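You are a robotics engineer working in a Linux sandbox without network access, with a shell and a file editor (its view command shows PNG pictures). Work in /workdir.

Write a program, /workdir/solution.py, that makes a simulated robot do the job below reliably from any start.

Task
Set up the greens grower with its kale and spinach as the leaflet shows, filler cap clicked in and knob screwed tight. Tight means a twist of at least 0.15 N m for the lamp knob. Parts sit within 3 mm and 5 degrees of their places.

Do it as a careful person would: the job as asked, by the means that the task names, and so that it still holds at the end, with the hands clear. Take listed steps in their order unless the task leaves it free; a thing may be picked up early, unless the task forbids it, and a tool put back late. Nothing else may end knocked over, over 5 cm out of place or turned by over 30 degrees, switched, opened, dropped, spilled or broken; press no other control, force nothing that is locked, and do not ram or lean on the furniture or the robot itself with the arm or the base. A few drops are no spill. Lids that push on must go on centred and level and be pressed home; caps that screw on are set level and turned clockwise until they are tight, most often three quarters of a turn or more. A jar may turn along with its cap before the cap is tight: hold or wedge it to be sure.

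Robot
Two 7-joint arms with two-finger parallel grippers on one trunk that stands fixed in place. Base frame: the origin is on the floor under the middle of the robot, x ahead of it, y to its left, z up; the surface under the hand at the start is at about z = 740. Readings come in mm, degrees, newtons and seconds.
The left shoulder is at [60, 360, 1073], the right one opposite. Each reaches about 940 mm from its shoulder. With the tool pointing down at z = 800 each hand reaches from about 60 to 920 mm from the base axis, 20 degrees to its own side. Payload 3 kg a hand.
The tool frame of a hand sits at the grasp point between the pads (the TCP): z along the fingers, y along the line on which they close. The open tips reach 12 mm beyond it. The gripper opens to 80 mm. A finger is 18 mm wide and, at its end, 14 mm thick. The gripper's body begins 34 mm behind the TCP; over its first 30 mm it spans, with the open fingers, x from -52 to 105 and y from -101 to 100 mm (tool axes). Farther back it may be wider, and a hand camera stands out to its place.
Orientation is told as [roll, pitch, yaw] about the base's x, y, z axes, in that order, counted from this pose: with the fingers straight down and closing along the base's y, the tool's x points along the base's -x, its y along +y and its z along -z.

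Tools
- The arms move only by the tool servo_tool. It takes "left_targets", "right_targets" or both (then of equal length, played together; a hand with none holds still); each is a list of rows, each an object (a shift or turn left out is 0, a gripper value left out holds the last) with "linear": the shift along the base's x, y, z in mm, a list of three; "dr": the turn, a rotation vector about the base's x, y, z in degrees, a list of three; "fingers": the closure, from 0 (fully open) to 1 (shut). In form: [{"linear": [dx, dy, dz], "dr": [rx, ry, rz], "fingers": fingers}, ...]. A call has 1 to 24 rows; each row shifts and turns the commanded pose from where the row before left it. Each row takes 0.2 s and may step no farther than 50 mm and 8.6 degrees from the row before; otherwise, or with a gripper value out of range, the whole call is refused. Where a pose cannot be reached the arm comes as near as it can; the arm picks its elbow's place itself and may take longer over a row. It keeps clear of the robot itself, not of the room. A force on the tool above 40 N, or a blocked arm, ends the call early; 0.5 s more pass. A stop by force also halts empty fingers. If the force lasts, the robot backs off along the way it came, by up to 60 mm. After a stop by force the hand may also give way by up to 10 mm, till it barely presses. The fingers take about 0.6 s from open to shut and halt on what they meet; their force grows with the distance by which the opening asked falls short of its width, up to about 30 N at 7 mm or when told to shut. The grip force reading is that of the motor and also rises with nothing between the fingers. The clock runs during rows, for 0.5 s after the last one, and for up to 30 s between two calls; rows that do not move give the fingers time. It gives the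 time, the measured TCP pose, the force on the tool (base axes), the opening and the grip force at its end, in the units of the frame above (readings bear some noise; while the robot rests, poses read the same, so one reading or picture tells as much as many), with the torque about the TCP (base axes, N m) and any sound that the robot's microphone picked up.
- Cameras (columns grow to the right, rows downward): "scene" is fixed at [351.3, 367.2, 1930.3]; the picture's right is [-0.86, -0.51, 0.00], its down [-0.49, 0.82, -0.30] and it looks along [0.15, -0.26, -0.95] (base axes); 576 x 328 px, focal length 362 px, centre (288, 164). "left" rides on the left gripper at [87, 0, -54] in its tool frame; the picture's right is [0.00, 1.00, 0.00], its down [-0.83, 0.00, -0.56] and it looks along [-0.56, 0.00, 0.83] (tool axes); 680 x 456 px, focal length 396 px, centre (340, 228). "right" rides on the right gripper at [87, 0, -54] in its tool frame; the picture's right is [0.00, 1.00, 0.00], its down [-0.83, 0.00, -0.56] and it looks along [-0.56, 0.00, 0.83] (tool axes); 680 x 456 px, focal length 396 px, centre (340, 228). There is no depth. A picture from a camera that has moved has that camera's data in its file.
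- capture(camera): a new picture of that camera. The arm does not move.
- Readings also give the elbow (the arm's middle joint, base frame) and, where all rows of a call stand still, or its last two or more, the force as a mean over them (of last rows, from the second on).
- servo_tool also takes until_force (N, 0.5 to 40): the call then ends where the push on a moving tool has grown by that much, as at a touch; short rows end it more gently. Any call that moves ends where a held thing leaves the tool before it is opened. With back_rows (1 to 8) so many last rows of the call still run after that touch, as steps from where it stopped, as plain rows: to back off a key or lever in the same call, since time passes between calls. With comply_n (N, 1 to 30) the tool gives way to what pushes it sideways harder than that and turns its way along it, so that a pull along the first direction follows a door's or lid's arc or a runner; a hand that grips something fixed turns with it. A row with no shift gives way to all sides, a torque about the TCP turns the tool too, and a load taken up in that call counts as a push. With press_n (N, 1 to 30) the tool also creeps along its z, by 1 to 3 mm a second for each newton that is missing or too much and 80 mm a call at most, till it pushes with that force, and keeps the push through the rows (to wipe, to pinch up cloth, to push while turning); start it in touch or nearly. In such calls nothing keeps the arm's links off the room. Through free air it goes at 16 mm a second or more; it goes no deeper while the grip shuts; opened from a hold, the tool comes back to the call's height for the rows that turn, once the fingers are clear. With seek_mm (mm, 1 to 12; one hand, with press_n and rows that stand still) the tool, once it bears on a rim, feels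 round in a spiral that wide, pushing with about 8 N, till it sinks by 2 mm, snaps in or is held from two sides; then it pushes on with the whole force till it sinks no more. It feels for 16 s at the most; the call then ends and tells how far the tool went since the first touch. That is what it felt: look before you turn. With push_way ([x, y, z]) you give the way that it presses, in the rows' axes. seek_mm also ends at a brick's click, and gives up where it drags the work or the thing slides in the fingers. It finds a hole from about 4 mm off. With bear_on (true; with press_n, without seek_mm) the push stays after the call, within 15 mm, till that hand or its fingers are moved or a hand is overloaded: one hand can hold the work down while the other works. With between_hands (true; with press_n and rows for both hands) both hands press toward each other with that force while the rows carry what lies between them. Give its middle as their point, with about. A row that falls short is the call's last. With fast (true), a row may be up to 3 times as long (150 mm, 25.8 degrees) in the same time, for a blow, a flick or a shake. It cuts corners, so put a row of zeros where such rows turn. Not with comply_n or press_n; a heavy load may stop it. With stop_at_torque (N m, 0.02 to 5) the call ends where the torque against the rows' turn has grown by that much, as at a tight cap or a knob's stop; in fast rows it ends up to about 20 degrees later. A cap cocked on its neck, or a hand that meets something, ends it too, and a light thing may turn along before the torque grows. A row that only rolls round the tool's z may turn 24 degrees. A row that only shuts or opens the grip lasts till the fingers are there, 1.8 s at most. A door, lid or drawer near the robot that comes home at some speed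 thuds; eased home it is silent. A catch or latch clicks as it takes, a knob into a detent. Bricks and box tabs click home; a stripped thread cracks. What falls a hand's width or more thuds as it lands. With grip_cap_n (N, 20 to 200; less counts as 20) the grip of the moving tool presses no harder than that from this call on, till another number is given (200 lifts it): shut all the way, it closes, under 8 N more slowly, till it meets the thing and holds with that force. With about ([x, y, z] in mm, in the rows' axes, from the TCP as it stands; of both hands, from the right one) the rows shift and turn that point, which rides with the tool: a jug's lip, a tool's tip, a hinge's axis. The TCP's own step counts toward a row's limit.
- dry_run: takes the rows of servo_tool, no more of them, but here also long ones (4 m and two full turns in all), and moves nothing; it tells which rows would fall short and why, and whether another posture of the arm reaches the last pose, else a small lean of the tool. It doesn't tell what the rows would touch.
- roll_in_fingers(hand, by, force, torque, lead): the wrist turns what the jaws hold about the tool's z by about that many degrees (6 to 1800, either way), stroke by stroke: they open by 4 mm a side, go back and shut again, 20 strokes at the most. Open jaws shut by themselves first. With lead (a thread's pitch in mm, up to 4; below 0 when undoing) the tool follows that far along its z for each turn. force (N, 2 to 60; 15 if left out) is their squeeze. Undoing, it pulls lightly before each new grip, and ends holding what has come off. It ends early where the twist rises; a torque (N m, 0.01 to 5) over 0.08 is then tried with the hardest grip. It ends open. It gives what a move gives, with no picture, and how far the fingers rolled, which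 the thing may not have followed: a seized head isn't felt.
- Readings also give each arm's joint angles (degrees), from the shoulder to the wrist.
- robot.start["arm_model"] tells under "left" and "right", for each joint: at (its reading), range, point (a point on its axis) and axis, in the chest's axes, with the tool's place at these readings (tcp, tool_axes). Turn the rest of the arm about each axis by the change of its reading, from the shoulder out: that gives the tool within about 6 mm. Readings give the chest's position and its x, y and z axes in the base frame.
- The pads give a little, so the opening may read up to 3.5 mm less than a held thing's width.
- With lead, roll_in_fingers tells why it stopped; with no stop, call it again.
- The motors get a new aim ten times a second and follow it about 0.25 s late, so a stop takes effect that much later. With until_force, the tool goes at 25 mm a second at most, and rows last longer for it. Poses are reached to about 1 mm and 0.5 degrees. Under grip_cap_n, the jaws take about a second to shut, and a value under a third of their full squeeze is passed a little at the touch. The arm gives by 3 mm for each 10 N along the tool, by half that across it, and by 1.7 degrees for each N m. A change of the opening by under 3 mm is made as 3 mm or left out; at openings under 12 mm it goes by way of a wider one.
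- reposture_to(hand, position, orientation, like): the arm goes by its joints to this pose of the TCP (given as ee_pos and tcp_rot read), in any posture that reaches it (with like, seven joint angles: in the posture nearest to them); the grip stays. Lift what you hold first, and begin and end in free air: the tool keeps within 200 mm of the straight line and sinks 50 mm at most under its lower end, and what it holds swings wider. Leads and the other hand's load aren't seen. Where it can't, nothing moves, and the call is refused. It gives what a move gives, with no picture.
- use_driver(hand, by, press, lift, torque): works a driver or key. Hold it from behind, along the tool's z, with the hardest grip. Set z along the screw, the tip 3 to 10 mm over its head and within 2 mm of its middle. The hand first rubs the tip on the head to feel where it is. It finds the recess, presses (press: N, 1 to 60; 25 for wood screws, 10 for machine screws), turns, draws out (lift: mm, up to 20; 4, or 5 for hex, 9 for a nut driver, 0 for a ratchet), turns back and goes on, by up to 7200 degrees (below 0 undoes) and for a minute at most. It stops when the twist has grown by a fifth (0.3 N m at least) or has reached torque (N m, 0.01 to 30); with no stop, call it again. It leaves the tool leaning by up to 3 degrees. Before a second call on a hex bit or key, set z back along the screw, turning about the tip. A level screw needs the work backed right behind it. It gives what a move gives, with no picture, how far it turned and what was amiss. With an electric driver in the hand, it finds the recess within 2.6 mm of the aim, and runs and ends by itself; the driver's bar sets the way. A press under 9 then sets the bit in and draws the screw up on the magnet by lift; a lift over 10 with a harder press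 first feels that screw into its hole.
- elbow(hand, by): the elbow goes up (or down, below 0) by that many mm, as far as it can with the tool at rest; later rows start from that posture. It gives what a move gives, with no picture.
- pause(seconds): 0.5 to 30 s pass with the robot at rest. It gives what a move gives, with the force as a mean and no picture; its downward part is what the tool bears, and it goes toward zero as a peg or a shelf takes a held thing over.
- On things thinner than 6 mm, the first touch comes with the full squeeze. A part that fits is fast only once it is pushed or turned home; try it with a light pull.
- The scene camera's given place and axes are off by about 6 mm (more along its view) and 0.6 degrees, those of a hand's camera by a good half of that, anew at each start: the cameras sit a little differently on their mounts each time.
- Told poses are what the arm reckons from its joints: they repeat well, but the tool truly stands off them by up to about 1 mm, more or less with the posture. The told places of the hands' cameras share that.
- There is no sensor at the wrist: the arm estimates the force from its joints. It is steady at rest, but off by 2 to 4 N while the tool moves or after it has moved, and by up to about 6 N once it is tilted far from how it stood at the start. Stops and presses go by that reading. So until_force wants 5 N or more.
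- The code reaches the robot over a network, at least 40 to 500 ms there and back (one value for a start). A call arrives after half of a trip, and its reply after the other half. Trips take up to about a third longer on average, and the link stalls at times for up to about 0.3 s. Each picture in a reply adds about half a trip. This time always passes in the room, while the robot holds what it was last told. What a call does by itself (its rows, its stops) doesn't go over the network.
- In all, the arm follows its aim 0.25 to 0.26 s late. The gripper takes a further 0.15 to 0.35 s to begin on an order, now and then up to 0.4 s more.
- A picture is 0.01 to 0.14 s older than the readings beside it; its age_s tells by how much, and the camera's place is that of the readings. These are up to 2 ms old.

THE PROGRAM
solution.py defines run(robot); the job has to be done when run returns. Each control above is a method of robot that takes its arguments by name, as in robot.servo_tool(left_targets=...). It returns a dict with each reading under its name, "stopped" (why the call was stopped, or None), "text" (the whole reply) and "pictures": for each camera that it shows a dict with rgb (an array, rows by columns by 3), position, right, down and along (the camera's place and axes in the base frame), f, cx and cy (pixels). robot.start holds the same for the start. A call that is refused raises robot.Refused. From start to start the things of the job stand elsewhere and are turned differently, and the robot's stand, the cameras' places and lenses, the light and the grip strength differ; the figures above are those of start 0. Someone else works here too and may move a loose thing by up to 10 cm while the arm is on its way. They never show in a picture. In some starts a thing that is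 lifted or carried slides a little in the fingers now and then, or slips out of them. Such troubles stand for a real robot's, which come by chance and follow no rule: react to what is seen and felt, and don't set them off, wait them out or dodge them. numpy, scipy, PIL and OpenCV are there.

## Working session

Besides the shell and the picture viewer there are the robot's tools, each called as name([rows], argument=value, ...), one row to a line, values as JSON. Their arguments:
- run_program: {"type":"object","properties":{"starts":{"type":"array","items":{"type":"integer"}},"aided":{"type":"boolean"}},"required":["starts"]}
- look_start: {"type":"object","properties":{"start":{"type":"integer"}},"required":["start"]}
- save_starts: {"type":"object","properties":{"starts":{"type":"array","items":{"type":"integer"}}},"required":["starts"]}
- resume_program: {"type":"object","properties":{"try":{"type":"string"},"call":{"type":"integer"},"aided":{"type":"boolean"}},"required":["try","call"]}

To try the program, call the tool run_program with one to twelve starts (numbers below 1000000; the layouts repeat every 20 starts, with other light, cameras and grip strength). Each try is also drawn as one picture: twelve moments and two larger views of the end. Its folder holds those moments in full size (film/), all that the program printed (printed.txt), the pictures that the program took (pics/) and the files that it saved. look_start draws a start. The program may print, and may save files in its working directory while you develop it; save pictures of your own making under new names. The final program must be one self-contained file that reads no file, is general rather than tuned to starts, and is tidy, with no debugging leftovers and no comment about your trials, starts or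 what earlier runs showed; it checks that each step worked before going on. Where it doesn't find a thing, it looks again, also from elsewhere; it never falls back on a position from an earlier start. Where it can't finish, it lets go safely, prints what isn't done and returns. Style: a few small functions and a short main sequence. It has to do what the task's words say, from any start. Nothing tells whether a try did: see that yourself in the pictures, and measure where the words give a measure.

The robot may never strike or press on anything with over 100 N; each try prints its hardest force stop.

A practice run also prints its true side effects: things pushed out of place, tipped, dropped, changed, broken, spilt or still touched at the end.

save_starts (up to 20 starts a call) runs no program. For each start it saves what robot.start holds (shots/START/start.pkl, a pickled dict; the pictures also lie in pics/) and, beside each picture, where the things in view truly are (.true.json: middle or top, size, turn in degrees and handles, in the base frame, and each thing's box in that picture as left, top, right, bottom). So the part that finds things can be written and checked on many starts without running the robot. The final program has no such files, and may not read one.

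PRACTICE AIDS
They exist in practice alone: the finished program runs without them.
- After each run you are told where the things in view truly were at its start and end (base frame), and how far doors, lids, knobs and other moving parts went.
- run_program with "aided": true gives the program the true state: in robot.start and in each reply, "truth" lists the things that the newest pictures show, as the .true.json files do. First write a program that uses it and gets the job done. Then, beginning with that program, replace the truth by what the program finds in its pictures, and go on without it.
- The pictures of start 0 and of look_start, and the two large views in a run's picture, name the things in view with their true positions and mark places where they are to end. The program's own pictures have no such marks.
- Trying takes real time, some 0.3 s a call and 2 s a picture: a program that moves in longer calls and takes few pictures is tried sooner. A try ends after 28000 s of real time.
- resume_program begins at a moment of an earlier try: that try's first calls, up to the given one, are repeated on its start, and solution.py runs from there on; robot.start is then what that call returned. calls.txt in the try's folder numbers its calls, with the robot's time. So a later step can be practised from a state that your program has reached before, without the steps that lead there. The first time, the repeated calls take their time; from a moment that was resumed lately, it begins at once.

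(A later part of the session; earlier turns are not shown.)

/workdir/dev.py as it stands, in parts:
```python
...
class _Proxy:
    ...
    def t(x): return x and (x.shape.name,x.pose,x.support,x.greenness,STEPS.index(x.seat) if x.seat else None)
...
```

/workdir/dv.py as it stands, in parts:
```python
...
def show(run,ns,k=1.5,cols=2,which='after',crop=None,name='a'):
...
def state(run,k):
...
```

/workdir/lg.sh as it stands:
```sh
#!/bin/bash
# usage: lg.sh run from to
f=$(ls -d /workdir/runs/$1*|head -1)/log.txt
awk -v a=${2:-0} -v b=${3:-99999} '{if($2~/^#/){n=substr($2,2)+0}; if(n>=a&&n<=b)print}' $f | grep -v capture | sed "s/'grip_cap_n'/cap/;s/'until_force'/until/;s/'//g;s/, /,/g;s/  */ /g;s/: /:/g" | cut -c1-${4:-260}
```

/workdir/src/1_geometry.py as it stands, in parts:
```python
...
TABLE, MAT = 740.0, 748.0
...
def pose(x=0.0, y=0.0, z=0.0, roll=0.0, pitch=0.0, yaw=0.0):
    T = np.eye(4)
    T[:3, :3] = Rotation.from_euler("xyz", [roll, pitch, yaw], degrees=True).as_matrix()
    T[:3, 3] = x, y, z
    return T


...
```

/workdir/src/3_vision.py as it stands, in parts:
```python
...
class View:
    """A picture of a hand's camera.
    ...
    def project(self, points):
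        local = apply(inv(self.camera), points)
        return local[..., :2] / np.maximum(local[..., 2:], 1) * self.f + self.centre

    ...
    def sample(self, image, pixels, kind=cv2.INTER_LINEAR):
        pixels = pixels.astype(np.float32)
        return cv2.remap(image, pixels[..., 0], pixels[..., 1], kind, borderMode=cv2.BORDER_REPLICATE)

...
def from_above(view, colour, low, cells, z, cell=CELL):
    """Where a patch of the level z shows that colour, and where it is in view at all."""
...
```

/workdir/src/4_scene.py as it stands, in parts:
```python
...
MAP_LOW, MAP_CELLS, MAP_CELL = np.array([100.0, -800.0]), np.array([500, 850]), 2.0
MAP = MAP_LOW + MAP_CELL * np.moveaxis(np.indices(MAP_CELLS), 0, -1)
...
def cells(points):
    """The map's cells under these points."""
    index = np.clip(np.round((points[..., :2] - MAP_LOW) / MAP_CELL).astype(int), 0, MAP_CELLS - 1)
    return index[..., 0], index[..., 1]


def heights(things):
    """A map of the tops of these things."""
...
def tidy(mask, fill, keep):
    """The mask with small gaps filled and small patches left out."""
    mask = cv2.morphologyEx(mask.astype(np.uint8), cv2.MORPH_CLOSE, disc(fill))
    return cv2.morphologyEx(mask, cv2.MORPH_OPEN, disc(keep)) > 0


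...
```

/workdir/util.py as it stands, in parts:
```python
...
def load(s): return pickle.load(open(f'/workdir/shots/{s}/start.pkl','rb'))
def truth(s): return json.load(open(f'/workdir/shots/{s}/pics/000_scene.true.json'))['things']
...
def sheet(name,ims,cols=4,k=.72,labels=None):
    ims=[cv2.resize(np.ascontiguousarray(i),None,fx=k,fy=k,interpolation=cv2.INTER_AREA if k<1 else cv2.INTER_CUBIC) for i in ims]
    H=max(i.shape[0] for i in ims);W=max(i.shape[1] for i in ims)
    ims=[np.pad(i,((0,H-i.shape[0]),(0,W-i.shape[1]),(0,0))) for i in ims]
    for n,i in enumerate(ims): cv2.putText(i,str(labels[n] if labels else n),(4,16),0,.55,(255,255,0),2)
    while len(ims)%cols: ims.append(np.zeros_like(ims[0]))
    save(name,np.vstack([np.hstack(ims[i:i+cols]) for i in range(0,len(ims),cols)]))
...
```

```bash
cd /workdir; for r in 66 67 68 69; do echo == $r; grep -E "parts|stock|inspect|mount|slide|MISHAP|aside|struck" runs/019_start$r/log.txt | cut -c1-330 | head -22; done
```

```text
== 66
41 parts [('pos', 777, 643, 753, 90, 0.6), ('lam', 539, 496, 760, 0, 0.86)]
41 parts []
41 left mount [ 2.57  2.62  1.99 -0.12  0.04  0.19] [608.5 218.3 740. ] -169 0.9676684881602914
41 slide [110.  40.  -0.] [0. 0. 0.] [40. 58. 58.]
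53 MISHAP the tank is not where it was
73 slide [157. -31.  -0.] [0. 0. 0.] [-128.    0.   58.]
139 parts [('bas', 373, -2, 766, 0, 0.9), ('fil', 713, -54, 758, 0, 0.87), ('kno', 713, -126, 758, 0, 0.81), ('plu', 791, -134, 752, 87, 0.8, 0.27), ('plu', 567, 18, 781, 0, 0.7, -0.5), ('plu', 571, -147, 781, 0, 0.66, -0.41), ('dom', 641, -126, 766, 0, 0.75), ('plu', 588, -61, 781, 0, 0.68, 0.63), ('pum', 713, 17, 771, 0, 0.75)
139 parts []
139 right mount [-0.2   1.94  7.38 -0.25  0.05 -0.45] [510.3 154.9 740. ] 0.9736408566721582
417 MISHAP the plug slipped out
440 stock []
470 stock []
513 stock [('plu', 793, -127, 752, 88, 0.74, 0.24)]
551 inspect ('plu', 793, -127, 752, 88, 0.92, 0.24) []
576 stock [('plu', 793, -128, 752, 87, 0.73, 0.22)]
623 inspect ('plu', 793, -128, 752, 87, 0.91, 0.22) []
650 stock [('plu', 793, -128, 752, 87, 0.73, 0.22)]
695 inspect ('plu', 793, -128, 752, 87, 0.91, 0.22) [('plu', 803, -128, 752, 89, 0.49, 0.15)]
717 MISHAP the robot refused: it found no way there; nothing moved
768 MISHAP the robot refused: it found no way there; nothing moved
799 aside right plug 90 to 90 False [ 620. -390.]
845 inspect ('plu', 620, -390, 753, 90, 0.0, 0.4) [('plu', 619, -389, 751, 86, 0.96, 0.34)]
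== 67
38 parts [('pos', 507, 310, 763, 90, 0.82)]
38 parts [('lam', 872, 501, 752, 0, 0.54)]
38 left mount [-2.57  1.85  2.24  0.27  0.05  0.53] [688.4  76.3 740. ] 176 0.9843662758235623
38 slide [67. 45. -0.] [0. 0. 0.] [40. 58. 58.]
103 parts [('fil', 761, -183, 758, 0, 0.99), ('bas', 452, -234, 766, 0, 0.95), ('dom', 692, -347, 766, 0, 0.94), ('kno', 761, -258, 758, 0, 0.92), ('dom', 692, -131, 766, 0, 0.9), ('bas', 544, -131, 774, 0, 0.86), ('plu', 842, -300, 752, 86, 0.87, 0.36), ('bas', 524, -280, 774, 0, 0.9), ('dom', 692, -275, 766, 0, 0.87), ('dom', 
103 parts []
103 right mount [ 5.95  3.09 -0.24  0.19  0.08 -0.06] [624.4  37.5 740. ] 0.9879372738238842
162 MISHAP there is no way to take the deck
178 stock []
201 stock [('dec', 719, 312, 765, 0, 0.44), ('dec', 720, 296, 765, 0, 0.09)]
226 inspect ('dec', 719, 312, 765, 0, 0.54) [('dec', 720, 312, 765, 0, 0.63)]
686 MISHAP there is no way to take the lamp
716 stock [('lam', 589, 310, 760, 0, 0.8), ('lam', 791, 215, 847, 1, 0.44)]
756 inspect ('lam', 589, 310, 760, 0, 0.9) [('lam', 589, 310, 760, 0, 0.95)]
== 68
41 parts [('pos', 556, 498, 763, 90, 0.75), ('lam', 639, 508, 760, 0, 0.86)]
41 parts []
41 left mount [ 0.59  0.86  2.83 -0.15  0.1   0.13] [718.9 225.4 740. ] 174 0.9919201520912547
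41 slide [135. 125.   0.] [ -0.  -0. -10.] [40. 58. 58.]
112 parts [('fil', 813, -109, 758, 0, 0.99), ('bas', 493, -118, 766, 0, 0.93), ('dom', 760, -289, 766, 0, 0.92), ('bas', 595, -186, 774, 0, 0.91), ('plu', 643, -59, 781, 0, 0.9, -0.55), ('bas', 679, -179, 774, 0, 0.9), ('dom', 741, -110, 766, 0, 0.87), ('kno', 802, -205, 758, 0, 0.88), ('dom', 739, -38, 766, 0, 0.87), ('bas', 57
112 parts []
112 right mount [ 0.94  1.22 -1.65  0.17  0.05 -0.15] [580.4 113.9 740. ] 0.99
112 stock []
160 stock []
192 stock []
228 stock []
228 aside right pump 0 to 0 True [ 616. -424.]
268 MISHAP the pump slipped out
281 stock [('pum', 822, -24, 771, 0, 0.77)]
281 inspect ('pum', 822, -24, 771, 0, 0.86) []
309 stock [('pum', 822, -23, 771, 0, 0.79)]
309 inspect ('pum', 822, -23, 771, 0, 0.89) []
344 stock [('pum', 822, -24, 771, 0, 0.79)]
344 inspect ('pum', 822, -24, 771, 0, 0.89) []
376 stock [('pum', 822, -24, 771, 0, 0.79)]
376 inspect ('pum', 822, -24, 771, 0, 0.87) []
415 stock [('pum', 822, -24, 771, 0, 0.79)]
== 69
39 parts [('lam', 550, 327, 760, 0, 0.84), ('pos', 776, 385, 753, 90, 0.59)]
39 parts []
39 left mount [ 1.21 -1.51 -0.59  0.07  0.03 -0.05] [594.8  55.7 740. ] 6 0.9766734279918864
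79 parts [('fil', 713, -203, 758, 0, 0.97), ('kno', 712, -275, 758, 0, 0.91), ('bas', 492, -131, 774, 0, 0.88), ('dom', 641, -275, 766, 0, 0.86), ('dom', 641, -131, 766, 0, 0.83), ('dom', 640, -203, 766, 0, 0.82), ('bas', 492, -275, 774, 0, 0.8), ('plu', 571, -173, 781, 0, 0.76, -0.55), ('dom', 641, -347, 766, 0, 0.8), ('plu', 5
79 parts []
79 right mount [ 1.05  0.95  9.01  0.36 -0.26  0.24] [593.3  56.8 740. ] 0.9412181303116147
284 MISHAP the fingers missed the plug
301 struck ('plu', 572, -173, 781, 0, 1.0, -0.71)
301 stock [('plu', 526, -124, 759, 86, 0.91, -0.24)]
320 inspect ('plu', 526, -124, 759, 86, 0.92, -0.24) [('plu', 527, -124, 759, 85, 0.95, -0.23)]
365 MISHAP the robot refused: it found no way there; nothing moved
392 aside right plug 85 to 90 False [334. 128.]
434 inspect ('plu', 334, 128, 753, 90, 0.0, -0.58) [('plu', 334, 130, 751, 86, 0.86, -0.1)]
690 MISHAP there is no way to take the post
721 stock [('pos', 468, 343, 754, 90, 0.53), ('pos', 764, 216, 764, 90, 0.38)]
764 inspect ('pos', 468, 343, 754, 90, 0.67) []
776 inspect ('pos', 764, 216, 764, 90, 0.49) []
793 stock [('pos', 777, 381, 752, 90, 0.58), ('pos', 468, 327, 763, 90, 0.86)]
833 inspect ('pos', 777, 381, 752, 90, 0.58) [('pos', 776, 379, 754, 90, 0.55)]
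841 MISHAP there is no way to take the post
872 stock [('pos', 763, 203, 761, 90, 0.39), ('pos', 468, 340, 756, 90, 0.56)]
912 inspect ('pos', 763, 203, 761, 90, 0.47) []
```

```bash
cd /workdir; ls -d runs/*/views.pkl | tr '\n' ' '; cat reg2.py; cat util.py | head -60; ./lg.sh 019_start67 0 22 150
```

```text
runs/008_start0/views.pkl runs/009_start0/views.pkl runs/010_start0/views.pkl runs/011_start41/views.pkl runs/011_start43/views.pkl runs/011_start44/views.pkl runs/012_start41/views.pkl runs/012_start43/views.pkl runs/012_start44/views.pkl runs/013_start44/views.pkl runs/013_start49/views.pkl runs/013_start50/views.pkl runs/013_start61/views.pkl runs/014_start44/views.pkl runs/015_start44/views.pkl runs/016_start62/views.pkl runs/016_start63/views.pkl runs/016_start64/views.pkl runs/016_start65/views.pkl runs/017_start65/views.pkl runs/018_start65/views.pkl runs/019_start66/views.pkl runs/019_start67/views.pkl runs/019_start68/views.pkl runs/019_start69/views.pkl from dv import *
import dv,sys,types
dv.support=lambda m,s:m.sum()/max(len(m),15)
dv.note=lambda *a:0
for s in map(int,sys.argv[1:]):
    t0=time.time();sc=Scene();V=mkviews(s,'left')
    for _ in range(2): f=find({TANK:1,DECK:1},V,ZONE['left']);calibrate(f,V)
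    if len(f)<2: print(s,'NO TANK');continue
    tank,deck=sorted(f,key=lambda t:t.shape is DECK);sc.grower,sc.loose=[tank],[deck]
    L=types.SimpleNamespace(side='left',scene=sc);R=types.SimpleNamespace(side='right',scene=sc)
    add_parts(L,V);W=mkviews(s,'right');calibrate([tank],W);add_parts(R,W)
    bad=[]
    for t in truth(s-20):
        sh=NAMES.get(t['name'])
        if sh in(None,TANK,DECK): continue
        m=np.array(t['centre']);d=min([length((x.middle-m)[:2]) for x in sc.things if x.shape is sh]+[99])
        if d>9: bad.append((t['name'],m.round().tolist(),round(d)))
    ms=sorted((round(merit(t,V if t.shape in KIT['left'] else W,sc.things),2),t.shape.name[:3]) for t in sc.loose)
    blue=max((v.colour('blue')[v.colour('mat')>.9]>.5).mean() for v in V if (v.colour('mat')>.9).any())
    print(s,round(time.time()-t0),'tank',round(tank.support,2),'miss',[x.name for x in missing(L)+missing(R)],bad,[(float(a),b) for a,b in ms[:3]],round(blue,3),flush=True)
import pickle,json,numpy as np,cv2
from PIL import Image
def load(s): return pickle.load(open(f'/workdir/shots/{s}/start.pkl','rb'))
def truth(s): return json.load(open(f'/workdir/shots/{s}/pics/000_scene.true.json'))['things']
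def save(name,img,k=1):
    if k!=1: img=cv2.resize(img,None,fx=k,fy=k,interpolation=cv2.INTER_CUBIC)
    Image.fromarray(img).save(f'/workdir/v/{name}.png')
import glob,os
def pics(run,cam='left'):
    out=[]
    for f in sorted(glob.glob(f'/workdir/runs/{run}/pics/*_{cam}.png')):
        j=json.load(open(f[:-4]+'.json'))
        p={k:(np.array(v,float) if isinstance(v,list) else v) for k,v in j.items()}
        p['rgb']=np.array(Image.open(f).convert('RGB'));p['name']=os.path.basename(f)[:-4];out.append(p)
    return out
def sheet(name,ims,cols=4,k=.72,labels=None):
    ims=[cv2.resize(np.ascontiguousarray(i),None,fx=k,fy=k,interpolation=cv2.INTER_AREA if k<1 else cv2.INTER_CUBIC) for i in ims]
    H=max(i.shape[0] for i in ims);W=max(i.shape[1] for i in ims)
    ims=[np.pad(i,((0,H-i.shape[0]),(0,W-i.shape[1]),(0,0))) for i in ims]
    for n,i in enumerate(ims): cv2.putText(i,str(labels[n] if labels else n),(4,16),0,.55,(255,255,0),2)
    while len(ims)%cols: ims.append(np.zeros_like(ims[0]))
    save(name,np.vstack([np.hstack(ims[i:i+cols]) for i in range(0,len(ims),cols)]))
def rundir(s,n=None):
    g=sorted(glob.glob(f'/workdir/runs/{"%03d"%n if n else "*"}_start{s}'));return os.path.basename(g[-1])
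def survey(s,cam): return pics(rundir(s,6 if s<32 else 7),cam)[1:]
2 #1 repos r {} [380.0,-539.8,1060.2] [0.1,-0.1,0.0] F [1.7,-0.7,-0.2] g 80.1 0.1 
3 #2 repos l {} [532.9,400.2,1113.2] [0.0,10.0,-0.1] F [-0.8,0.3,0.2] g 80.1 0.0 
6 #4 repos l {} [566.7,100.8,1111.3] [0.1,15.0,0.2] F [-0.2,0.0,0.6] g 80.1 0.1 
9 #6 repos l {} [373.8,119.7,1098.7] [0.1,21.9,0.1] F [-0.8,1.1,-0.6] g 80.1 0.1 
12 #8 repos l {} [640.6,314.9,1100.5] [0.0,7.9,-90.0] F [0.4,-0.4,-0.5] g 80.1 0.0 
17 #10 repos l {} [620.8,236.9,1100.7] [-0.1,7.9,79.9] F [-0.4,0.8,0.3] g 80.1 0.1 
31 #12 repos l {} [621.9,96.9,961.9] [0.1,0.1,-30.2] F [-0.2,0.8,0.5] g 80.1 0.0 
34 #14 repos l {} [634.7,5.5,962.1] [0.1,0.0,45.1] F [0.1,0.4,-0.4] g 80.1 0.0 
38 #16 repos l {} [707.0,132.3,962.2] [-0.1,0.0,-105.2] F [1.2,-1.4,-0.8] g 80.1 0.2 
38 parts [(pos,507,310,763,90,0.82)]
38 parts [(lam,872,501,752,0,0.54)]
38 left mount [-2.57 1.85 2.24 0.27 0.05 0.53] [688.4 76.3 740. ] 176 0.9843662758235623
38 slide [67. 45. -0.] [0. 0. 0.] [40. 58. 58.]
52 #18 repos l {} [645.0,21.3,919.7] [0.0,-0.1,-4.1] F [-1.3,0.3,0.2] g 80.1 0.1 
53 #19 servo l {n:1,d:[0,0,0],f:0.82} [645.0,21.4,919.7] [0.0,-0.1,-4.1] F [-1.3,0.3,0.2] g 14.1 0.1 
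54 #20 servo l {n:2,d:[0.0,0.0,-62.0]} [645.6,21.0,857.9] [0.0,-0.1,-4.1] F [-0.6,0.1,-0.1] g 14.1 0.1 
54 fit tank [21] d [-0. -0.03 -0.18] [-0. -0. -0.1] sup 0.87
55 #22 servo l {n:1,d:[-0.0,0.0,-30.2]} [645.0,21.0,828.2] [0.1,-0.1,-4.1] F [-0.9,1.2,-0.3] g 14.1 0.0 
```

```bash
cd /workdir; cat > b1.py <<'E'
from dv import *
import sys
show(sys.argv[1],list(map(int,sys.argv[2:])),k=.8,cols=3)
E
python3 b1.py 019_start69 3 5 7 9 11 13; python3 -c "
from util import *
for s in range(20):
    print(s,[(t['name'][:6],[round(x) for x in t['centre']]) for t in truth(s) if any(k in t['name'] for k in ('post','lamp','deck','leaf'))])
print(truth(9)[:3]); print([t['name'] for t in truth(9)])"
```

```text
0 [('planti', [722, 420, 765])]
1 [('planti', [679, 343, 765])]
2 [('planti', [674, 437, 765])]
3 [('planti', [784, 420, 765])]
4 [('planti', [733, 405, 765])]
5 [('planti', [774, 429, 765])]
6 [('planti', [668, 516, 765])]
7 [('planti', [720, 313, 765])]
8 [('planti', [768, 527, 765])]
9 [('planti', [680, 330, 765])]
10 [('planti', [728, 379, 765])]
11 [('planti', [768, 462, 765])]
12 [('planti', [678, 455, 765])]
13 [('planti', [668, 297, 765])]
14 [('planti', [673, 299, 765])]
15 [('planti', [721, 472, 765])]
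16 [('planti', [678, 539, 765])]
17 [('planti', [717, 423, 765])]
18 [('planti', [671, 400, 765])]
19 [('planti', [716, 299, 765])]
[{'name': 'grower tank', 'centre': [592.0, 73.0, 775.0], 'size': [260.0, 156.0, 70.0], 'yaw': 6.0, 'tilt': 0, 'foot_top_z': [740.0, 810.0], 'box': [271, 115, 331, 217]}, {'name': 'water pump', 'centre': [713.0, -132.0, 771.0], 'size': [44.0, 34.0, 46.0], 'yaw': -90.0, 'tilt': 0, 'foot_top_z': [748.0, 794.0], 'box': [307, 90, 326, 111]}, {'name': 'planting deck', 'centre': [680.0, 330.0, 765.0], 'size': [260.0, 120.0, 34.0], 'yaw': -89.0, 'tilt': 0, 'foot_top_z': [748.0, 782.0], 'box': [134, 172, 230, 251]}]
['grower tank', 'water pump', 'planting deck', 'net basket', 'kale plug', 'clear dome', 'net basket', 'kale plug', 'clear dome', 'net basket', 'spinach plug', 'clear dome', 'net basket', 'spinach plug', 'clear dome', 'water gauge']
```

View /workdir/v/a.png

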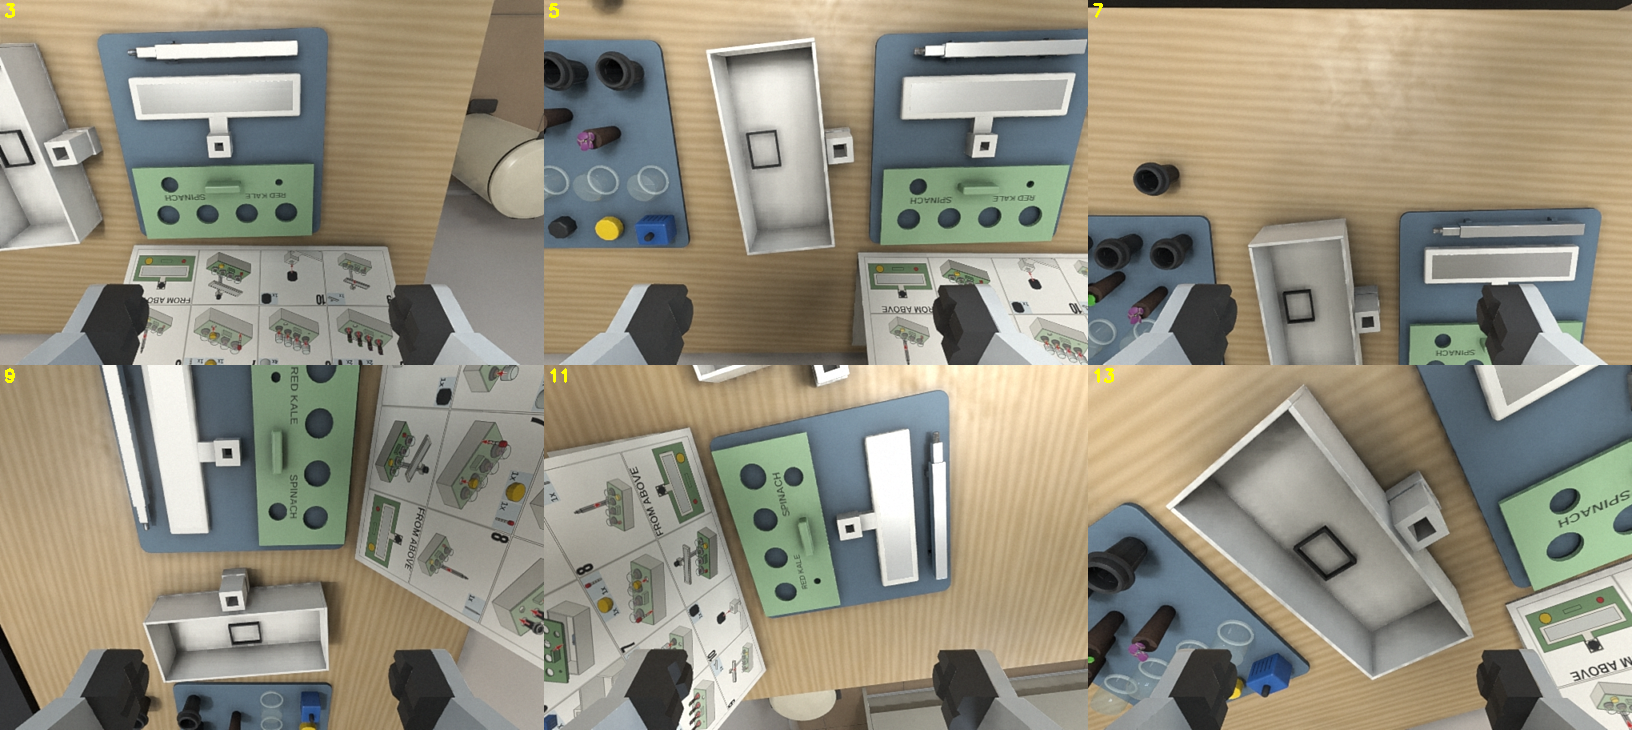

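```bash
cd /workdir; cat > b2.py <<'E'
from dv import *
import sys
ims=[]
for r in sys.argv[1:]:
    sc,L,R=state(r,0)
    im=np.zeros((*MAP_CELLS,3),np.uint8);im[sc.wood]=(190,160,120);im[sc.mat]=(80,110,160);im[sc.leaflet]=255;im[heights(sc.things)>0]=(255,0,0)
    ims.append(cv2.resize(im[::-1,::-1],None,fx=.6,fy=.6,interpolation=cv2.INTER_AREA))
    s=int(r.split('start')[1])%20
    p=load(s)['pictures']['scene'];v=View(p,np.zeros(6),[],pose(z=-5000),80)
    uv=v.project(np.dstack([MAP,np.full(MAP_CELLS,TABLE)]));ims.append(cv2.resize(v.sample(v.rgb,uv).astype(np.uint8)[::-1,::-1],None,fx=.6,fy=.6,interpolation=cv2.INTER_AREA))
sheet('a',ims,4,.9)
E
python3 b2.py 019_start66 019_start67 019_start68 019_start69 016_start62 016_start63 016_start64 016_start65
```

```text
(no output)
```

View /workdir/v/a.png

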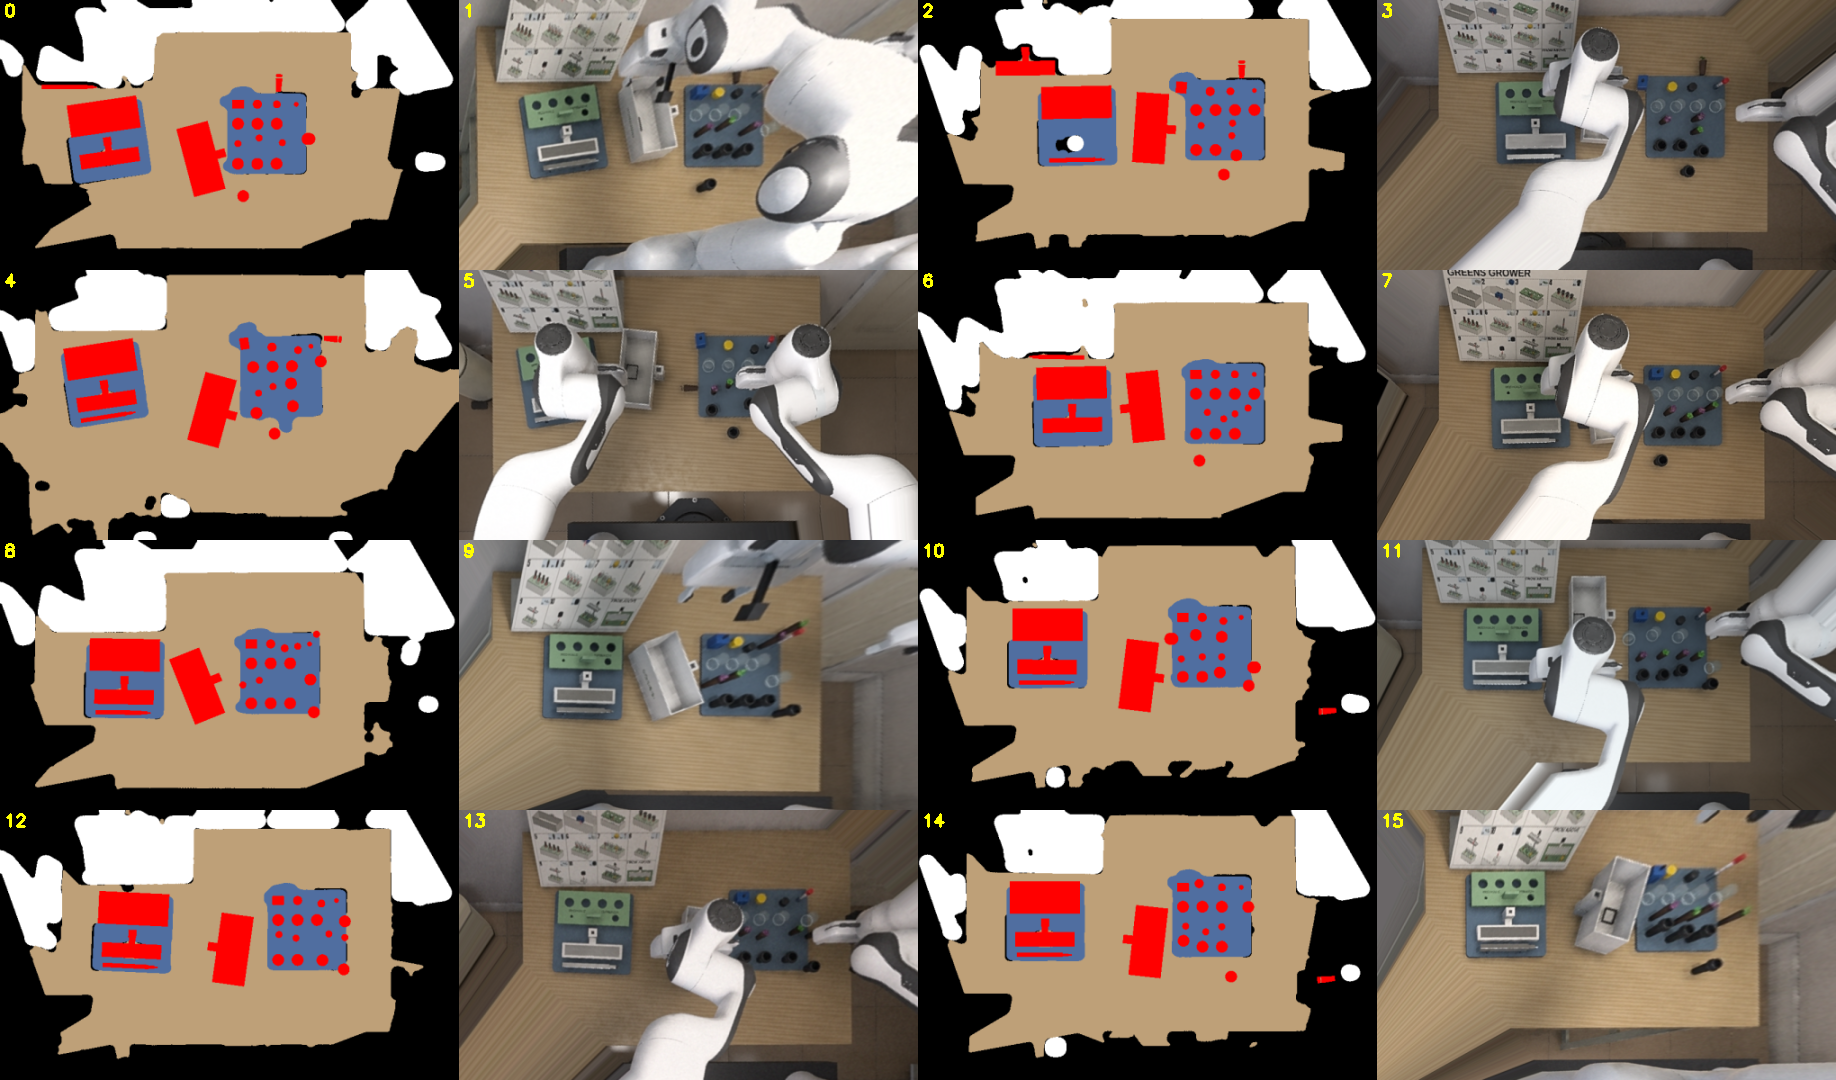

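```bash
cd /workdir; cat > b3.py <<'E'
from dv import *
import sys
ims=[]
P=[load(s)['pictures']['scene'] for s in range(20)]
for s,p in enumerate(P):
    v=View(p,np.zeros(6),[],pose(z=-5000),80);v.clear[:]=1
    w=tidy(from_above(v,'wood',MAP_LOW,MAP_CELLS,TABLE,MAP_CELL)[0]>.6,2,20)
    lo,hi=np.percentile(MAP[w],(.5,99.5),axis=0)
    uv=v.project(np.dstack([MAP,np.full(MAP_CELLS,TABLE)]));im=v.sample(v.rgb,uv).astype(np.uint8)
    im[w]=im[w]*[.7,1.2,.7]
    a,b=cells(lo),cells(hi);cv2.rectangle(im,(int(a[1]),int(a[0])),(int(b[1]),int(b[0])),(255,0,0),3)
    ims.append(cv2.resize(im[::-1,::-1],None,fx=.42,fy=.42,interpolation=cv2.INTER_AREA));print(s,lo,hi,end='; ')
sheet('a',ims,5,1)
E
python3 b3.py; ls runs/019_start66/pics | head -4
```

```text
0 [ 238. -520.] [1030.  680.]; 1 [ 176. -600.] [970. 620.]; 2 [ 170. -440.] [952. 762.]; 3 [ 238. -480.] [1064.  726.]; 4 [ 206. -550.] [1020.  658.]; 5 [ 184. -514.] [1094.  714.]; 6 [ 202. -326.] [888. 830.]; 7 [ 240. -548.] [1034.  662.]; 8 [ 196. -610.] [1072.  894.]; 9 [ 178. -534.] [958. 664.]; 10 [ 232. -536.] [1030.  678.]; 11 [ 274. -428.] [1038.  764.]; 12 [ 172. -428.] [958. 860.]; 13 [ 172. -608.] [958. 650.]; 14 [ 166. -608.] [954.  794.2]; 15 [ 152. -620.] [1024.  892.]; 16 [ 180. -458.] [958. 824.]; 17 [ 236. -496.] [1038.  676.]; 18 [ 184. -534.] [974. 704.]; 19 [ 190. -536.] [994. 714.]; 000_left.json
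000_left.png
000_right.json
000_right.png
```

View /workdir/v/a.png

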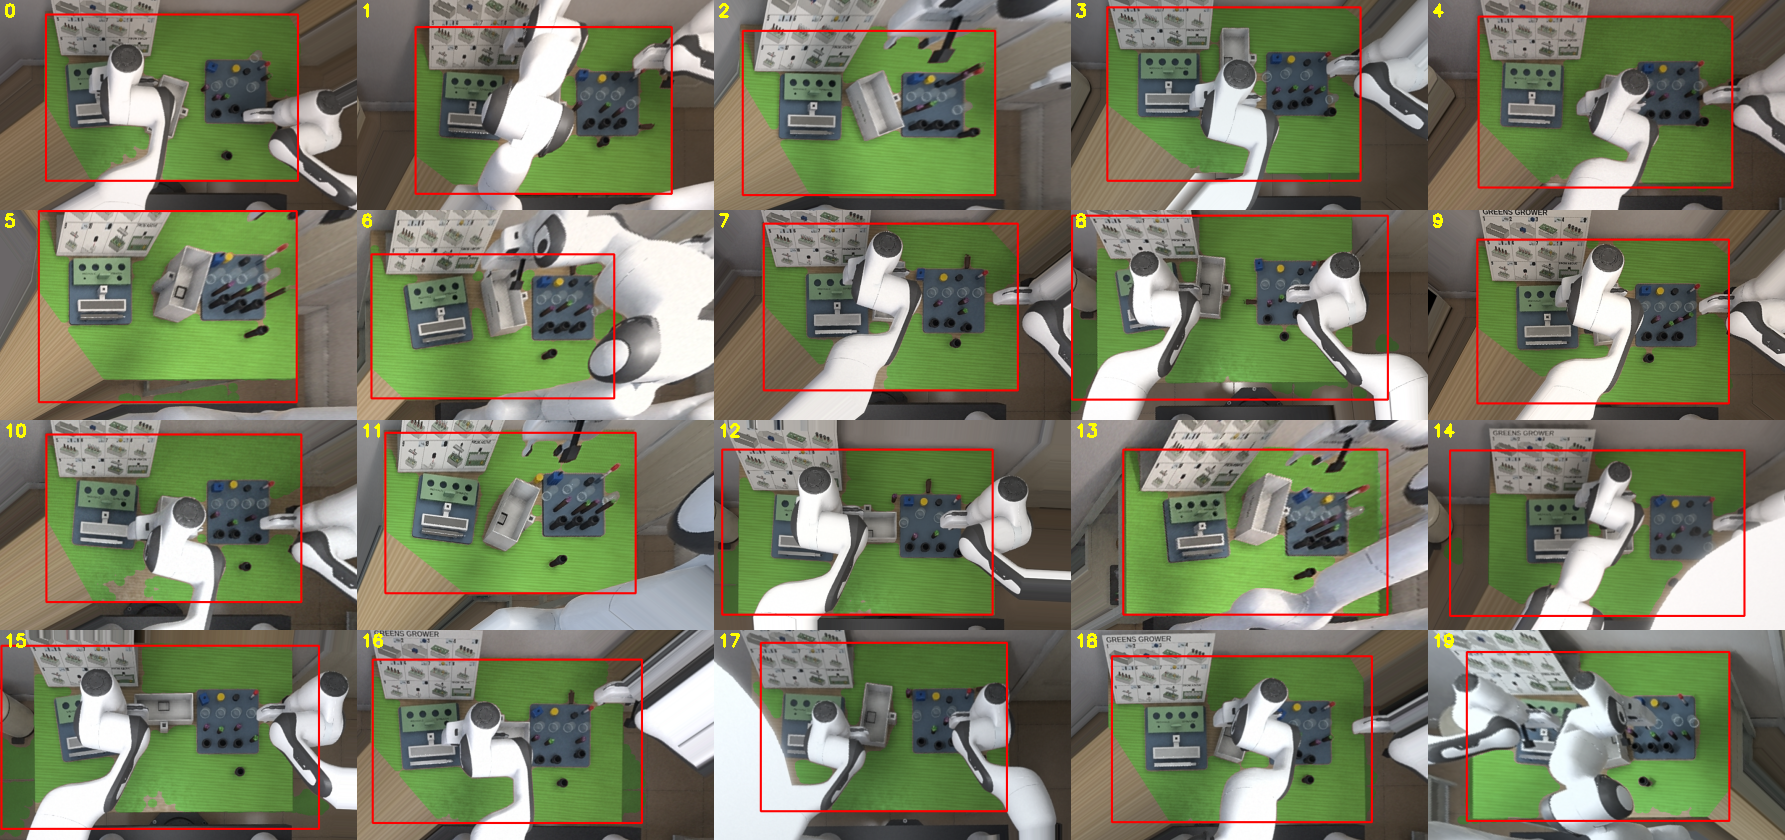

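```bash
cd /workdir; ./lg.sh 019_start66 332 345 200; echo; ./lg.sh 019_start66 360 372 200; echo; ./lg.sh 019_start69 160 176 200; ./lg.sh 019_start69 210 223 200
```

```text
695 inspect (plu,793,-128,752,87,0.91,0.22) [(plu,803,-128,752,89,0.49,0.15)]
695 plan spinach plug [232]
705 #333 repos r {} [811.3,-128.4,933.8] [-0.2,0.0,175.0] F [-1.0,0.3,1.2] g 80.0 0.1 
708 #334 servo r {n:1,d:[0,0,0],f:0.58} [811.3,-128.4,933.9] [-0.2,0.0,175.5] F [-1.0,0.3,0.9] g 33.1 0.1 
710 #335 servo r {n:3,d:[0.0,0.0,-109.1]} [811.5,-128.5,825.4] [-0.1,0.0,175.5] F [0.0,-0.3,0.3] g 33.1 0.0 
710 fit plug [336] d [-5.51 0.07 0.16] [ 0.1 0.5 -0.4] sup 0.82
711 #337 servo r {n:1,d:[-5.4,-0.0,-29.9]} [805.5,-128.5,795.7] [0.0,-0.6,174.6] F [0.4,1.3,-0.9] g 33.1 0.1 
713 #338 servo r {until:8,n:6,d:[0.0,0.0,-30.0]} [805.7,-128.4,765.6] [0.0,-0.6,174.6] F [0.7,0.4,0.2] g 33.1 0.1 
715 #339 servo r {cap:20,n:2,d:[0,0,0],f:1.0} [805.7,-128.4,765.8] [0.0,-0.6,174.6] F [0.7,0.5,0.2] g 23.8 18.3 
716 #340 servo r {n:3,d:[0.0,0.0,30.0]} [805.5,-128.3,796.0] [0.0,-0.6,174.6] F [0.0,0.3,-0.1] g 23.8 18.4 
717 #341 servo r {n:4,d:[0.0,0.0,139.0]} [805.7,-129.5,934.5] [0.0,-0.7,174.6] F [-0.1,-0.5,0.1] g 23.8 18.2 
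717 #342 REFUSED reposture_to it found no way there; nothing moved [429.0,102.0,992.0] [-16.0,89.0,-101.0] [35.0,14.0,2.0,134.0,117.0,73.0,28.0]
717 MISHAP the robot refused:it found no way there; nothing moved
719 #343 repos r {} [805.8,-129.0,934.6] [0.0,-0.6,174.6] F [-0.2,-0.4,0.7] g 23.8 18.2 
720 #344 servo r {n:4,d:[0.0,0.0,-143.4]} [806.0,-128.6,791.0] [0.0,-0.6,174.6] F [0.1,0.3,0.9] g 23.8 18.3 
723 #345 servo r {until:5,n:7,d:[0.0,0.0,-26.0]} [806.0,-128.6,765.8] [0.0,-0.6,174.6] F [-0.8,0.0,2.2] g 23.8 18.5 STOP row 7 (right hand):force 

756 #360 repos r {} [805.8,-128.0,934.9] [-0.1,0.2,174.7] F [-0.5,-0.3,0.4] g 79.6 0.1 
759 #361 servo r {n:1,d:[0,0,0],f:0.58} [805.9,-128.1,934.9] [-0.1,0.2,174.7] F [-0.5,-0.3,0.5] g 33.5 0.1 
760 #362 servo r {n:3,d:[0.0,0.0,-109.1]} [805.6,-128.4,824.9] [0.0,-0.1,174.7] F [-0.3,0.6,0.4] g 33.5 0.1 
760 fit plug [363] d [-0.42 -0.26 0.04] [-0. -0.3 -1.8] sup 0.80
762 #364 servo r {n:1,d:[-0.5,-0.5,-29.9]} [805.3,-129.4,795.3] [0.0,0.0,173.2] F [-0.5,0.8,0.1] g 33.5 0.0 
764 #365 servo r {until:8,n:6,d:[0.0,0.0,-30.0]} [805.5,-129.2,766.2] [0.0,0.0,173.2] F [-0.1,0.6,0.5] g 33.5 0.0 
765 #366 servo r {cap:20,n:2,d:[0,0,0],f:1.0} [805.7,-129.3,766.1] [0.0,0.1,173.2] F [0.0,0.0,2.2] g 23.8 18.6 
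767 #367 servo r {n:3,d:[0.0,0.0,30.0]} [804.9,-129.2,795.0] [0.0,0.0,173.2] F [-0.8,-0.3,-1.1] g 23.8 17.6 
768 #368 servo r {n:4,d:[0.0,0.0,139.0]} [805.0,-129.1,935.1] [0.0,0.0,173.2] F [-0.8,-0.4,0.1] g 23.8 18.1 
768 #369 REFUSED reposture_to it found no way there; nothing moved [433.0,103.0,993.0] [26.0,90.0,-39.0] [29.0,22.0,3.0,122.0,95.0,85.0,35.0]
768 MISHAP the robot refused:it found no way there; nothing moved
769 #370 repos r {} [805.7,-129.2,934.9] [0.0,0.0,173.2] F [-0.6,0.2,0.6] g 23.8 18.3 
771 #371 servo r {n:4,d:[0.0,0.0,-143.1]} [806.0,-129.4,791.9] [0.0,0.0,173.2] F [-1.0,-0.6,-0.4] g 23.8 18.5 
774 #372 servo r {until:5,n:7,d:[0.0,0.0,-26.0]} [806.0,-129.1,766.0] [0.0,0.1,173.2] F [-1.8,-1.2,2.4] g 23.8 19.0 

268 #160 servo r {until:6,n:13,d:[0.0,0.0,-49.0]} [681.0,84.1,830.4] [0.0,0.2,26.2] F [-0.2,-0.1,1.5] g 35.7 26.9 STOP row 13 (right hand):force 
268 depth basket [ 0.71 0.39 -0.67]
269 #161 servo r {n:1,d:[0,0,0],f:0.43} [680.1,84.2,830.6] [0.0,0.2,26.2] F [-1.1,0.4,1.4] g 45.6 0.1 
271 #162 servo r {n:4,d:[0.0,0.0,50.0]} [680.0,83.8,881.1] [0.0,0.1,26.2] F [-0.6,0.9,0.3] g 45.6 0.0 
271 fit basket [163] d [-0.96 0.21 0.08] [ 0.1 -0.8 0. ] sup 1.00
271 seated basket [-0.6 0.3 0.1] 0.8 1.0 0.88
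271 STEP 6 kale plug after call 163
271 plan kale plug [14,17]
272 #164 servo r {n:2,d:[0.0,0.0,47.1]} [680.3,83.8,926.7] [0.0,0.2,26.2] F [-0.5,0.1,0.2] g 45.6 0.1 
275 #165 repos r {} [571.6,-172.7,927.7] [0.1,0.0,18.5] F [-0.5,1.6,0.2] g 45.6 0.0 
276 #166 servo r {n:1,d:[0,0,0],f:0.56} [571.7,-172.5,927.7] [0.1,0.1,18.5] F [-0.3,1.8,0.3] g 35.7 0.1 
277 #167 servo r {n:2,d:[0.0,0.0,-70.1]} [571.5,-172.5,858.2] [0.1,0.0,18.5] F [-1.6,0.5,1.7] g 35.7 0.1 
277 fit plug [168] d [0.3 0.07 0.04] [ 0. -0. 0.4] sup 1.00
278 #169 servo r {n:1,d:[0.3,0.1,-30.0]} [571.7,-172.2,828.2] [0.1,0.0,19.0] F [-1.5,1.2,0.3] g 35.7 0.1 
280 #170 servo r {until:8,n:6,d:[0.0,0.0,-30.0]} [571.8,-172.3,797.8] [0.1,0.1,19.0] F [-1.9,0.9,0.9] g 35.7 0.0 
282 #171 servo r {cap:20,n:2,d:[0,0,0],f:1.0} [571.7,-172.3,797.7] [0.1,0.1,19.0] F [-1.9,1.0,0.8] g 0.0 0.1 
283 #172 servo r {n:1,d:[0,0,0],f:0.56} [571.7,-172.3,797.7] [0.1,0.1,19.0] F [-2.0,1.1,0.9] g 35.0 0.1 
284 #173 servo r {n:3,d:[0.0,0.0,40.0]} [571.9,-172.6,837.3] [0.1,0.1,19.0] F [-1.2,-0.3,0.2] g 35.0 0.2 
284 MISHAP the fingers missed the plug
284 RECOVER 173 after call 173
285 #174 servo r {n:3,d:[0.0,0.0,90.0]} [571.7,-173.0,927.3] [0.1,0.1,19.0] F [-0.3,0.1,0.5] g 35.0 0.2 
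287 #175 repos r {} [536.3,-0.5,1016.3] [0.0,0.0,45.0] F [-0.8,-0.5,0.6] g 35.0 0.0 
288 #176 servo r {n:1,d:[0,0,0],f:0.0} [535.9,-0.7,1015.2] [0.0,0.0,45.1] F [-0.8,-0.1,1.0] g 80.2 0.1 
353 #210 servo r {n:2,d:[0.0,0.0,41.5]} [501.6,63.3,933.8] [0.1,-0.2,45.9] F [-1.4,-0.1,0.4] g 33.8 0.1 
356 #211 repos r {} [521.5,-117.8,933.9] [0.0,-12.0,-49.8] F [-0.7,1.0,-0.1] g 33.8 0.1 
357 #212 servo r {n:1,d:[0,0,0],f:0.57} [521.5,-117.6,933.8] [-0.1,-12.0,-49.7] F [-0.6,1.1,0.0] g 33.8 0.1 
358 #213 servo r {n:3,d:[0.0,0.0,-108.6]} [521.3,-118.1,825.3] [-0.1,-12.1,-49.7] F [-1.2,0.7,0.7] g 33.8 0.0 
358 fit plug [214] d [-0.63 -0. 0.02] [ 0.2 0.1 -0.1] sup 0.99
359 #215 servo r {n:1,d:[-0.6,-0.0,-30.0]} [520.2,-118.6,794.5] [-0.1,-12.0,-49.7] F [-0.4,0.9,0.2] g 33.8 0.0 
361 #216 servo r {until:8,n:6,d:[0.0,0.0,-30.0]} [520.1,-118.0,765.2] [-0.1,-12.0,-49.6] F [-1.0,0.0,1.0] g 33.8 0.0 
362 #217 servo r {cap:20,n:2,d:[0,0,0],f:1.0} [520.1,-117.9,765.2] [-0.1,-12.0,-49.6] F [-0.9,-0.1,0.9] g 23.9 17.5 
364 #218 servo r {n:3,d:[0.0,0.0,30.0]} [520.3,-118.2,794.4] [-0.1,-12.0,-49.6] F [-0.8,0.3,-1.1] g 23.9 17.6 
365 #219 servo r {n:4,d:[0.0,0.0,138.6]} [519.9,-118.4,933.8] [-0.1,-12.0,-49.7] F [-1.2,0.3,-1.0] g 23.9 17.5 
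365 #220 REFUSED reposture_to it found no way there; nothing moved [560.0,76.0,955.0] [1.0,73.0,109.0] [60.0,61.0,-5.0,55.0,-52.0,114.0,-52.0]
365 MISHAP the robot refused:it found no way there; nothing moved
366 #221 repos r {} [519.9,-118.3,933.4] [-0.1,-12.0,-49.6] F [-1.1,1.0,-0.6] g 23.9 17.8 
367 #222 servo r {n:4,d:[0.0,0.0,-143.4]} [520.3,-117.9,790.9] [0.0,-12.0,-49.6] F [-1.0,0.9,0.7] g 23.9 17.8 
370 #223 servo r {until:5,n:7,d:[0.0,0.0,-26.0]} [520.4,-118.0,765.1] [0.0,-12.0,-49.6] F [-0.2,0.9,2.3] g 23.9 17.9 STOP row 7 (right hand):force 
```

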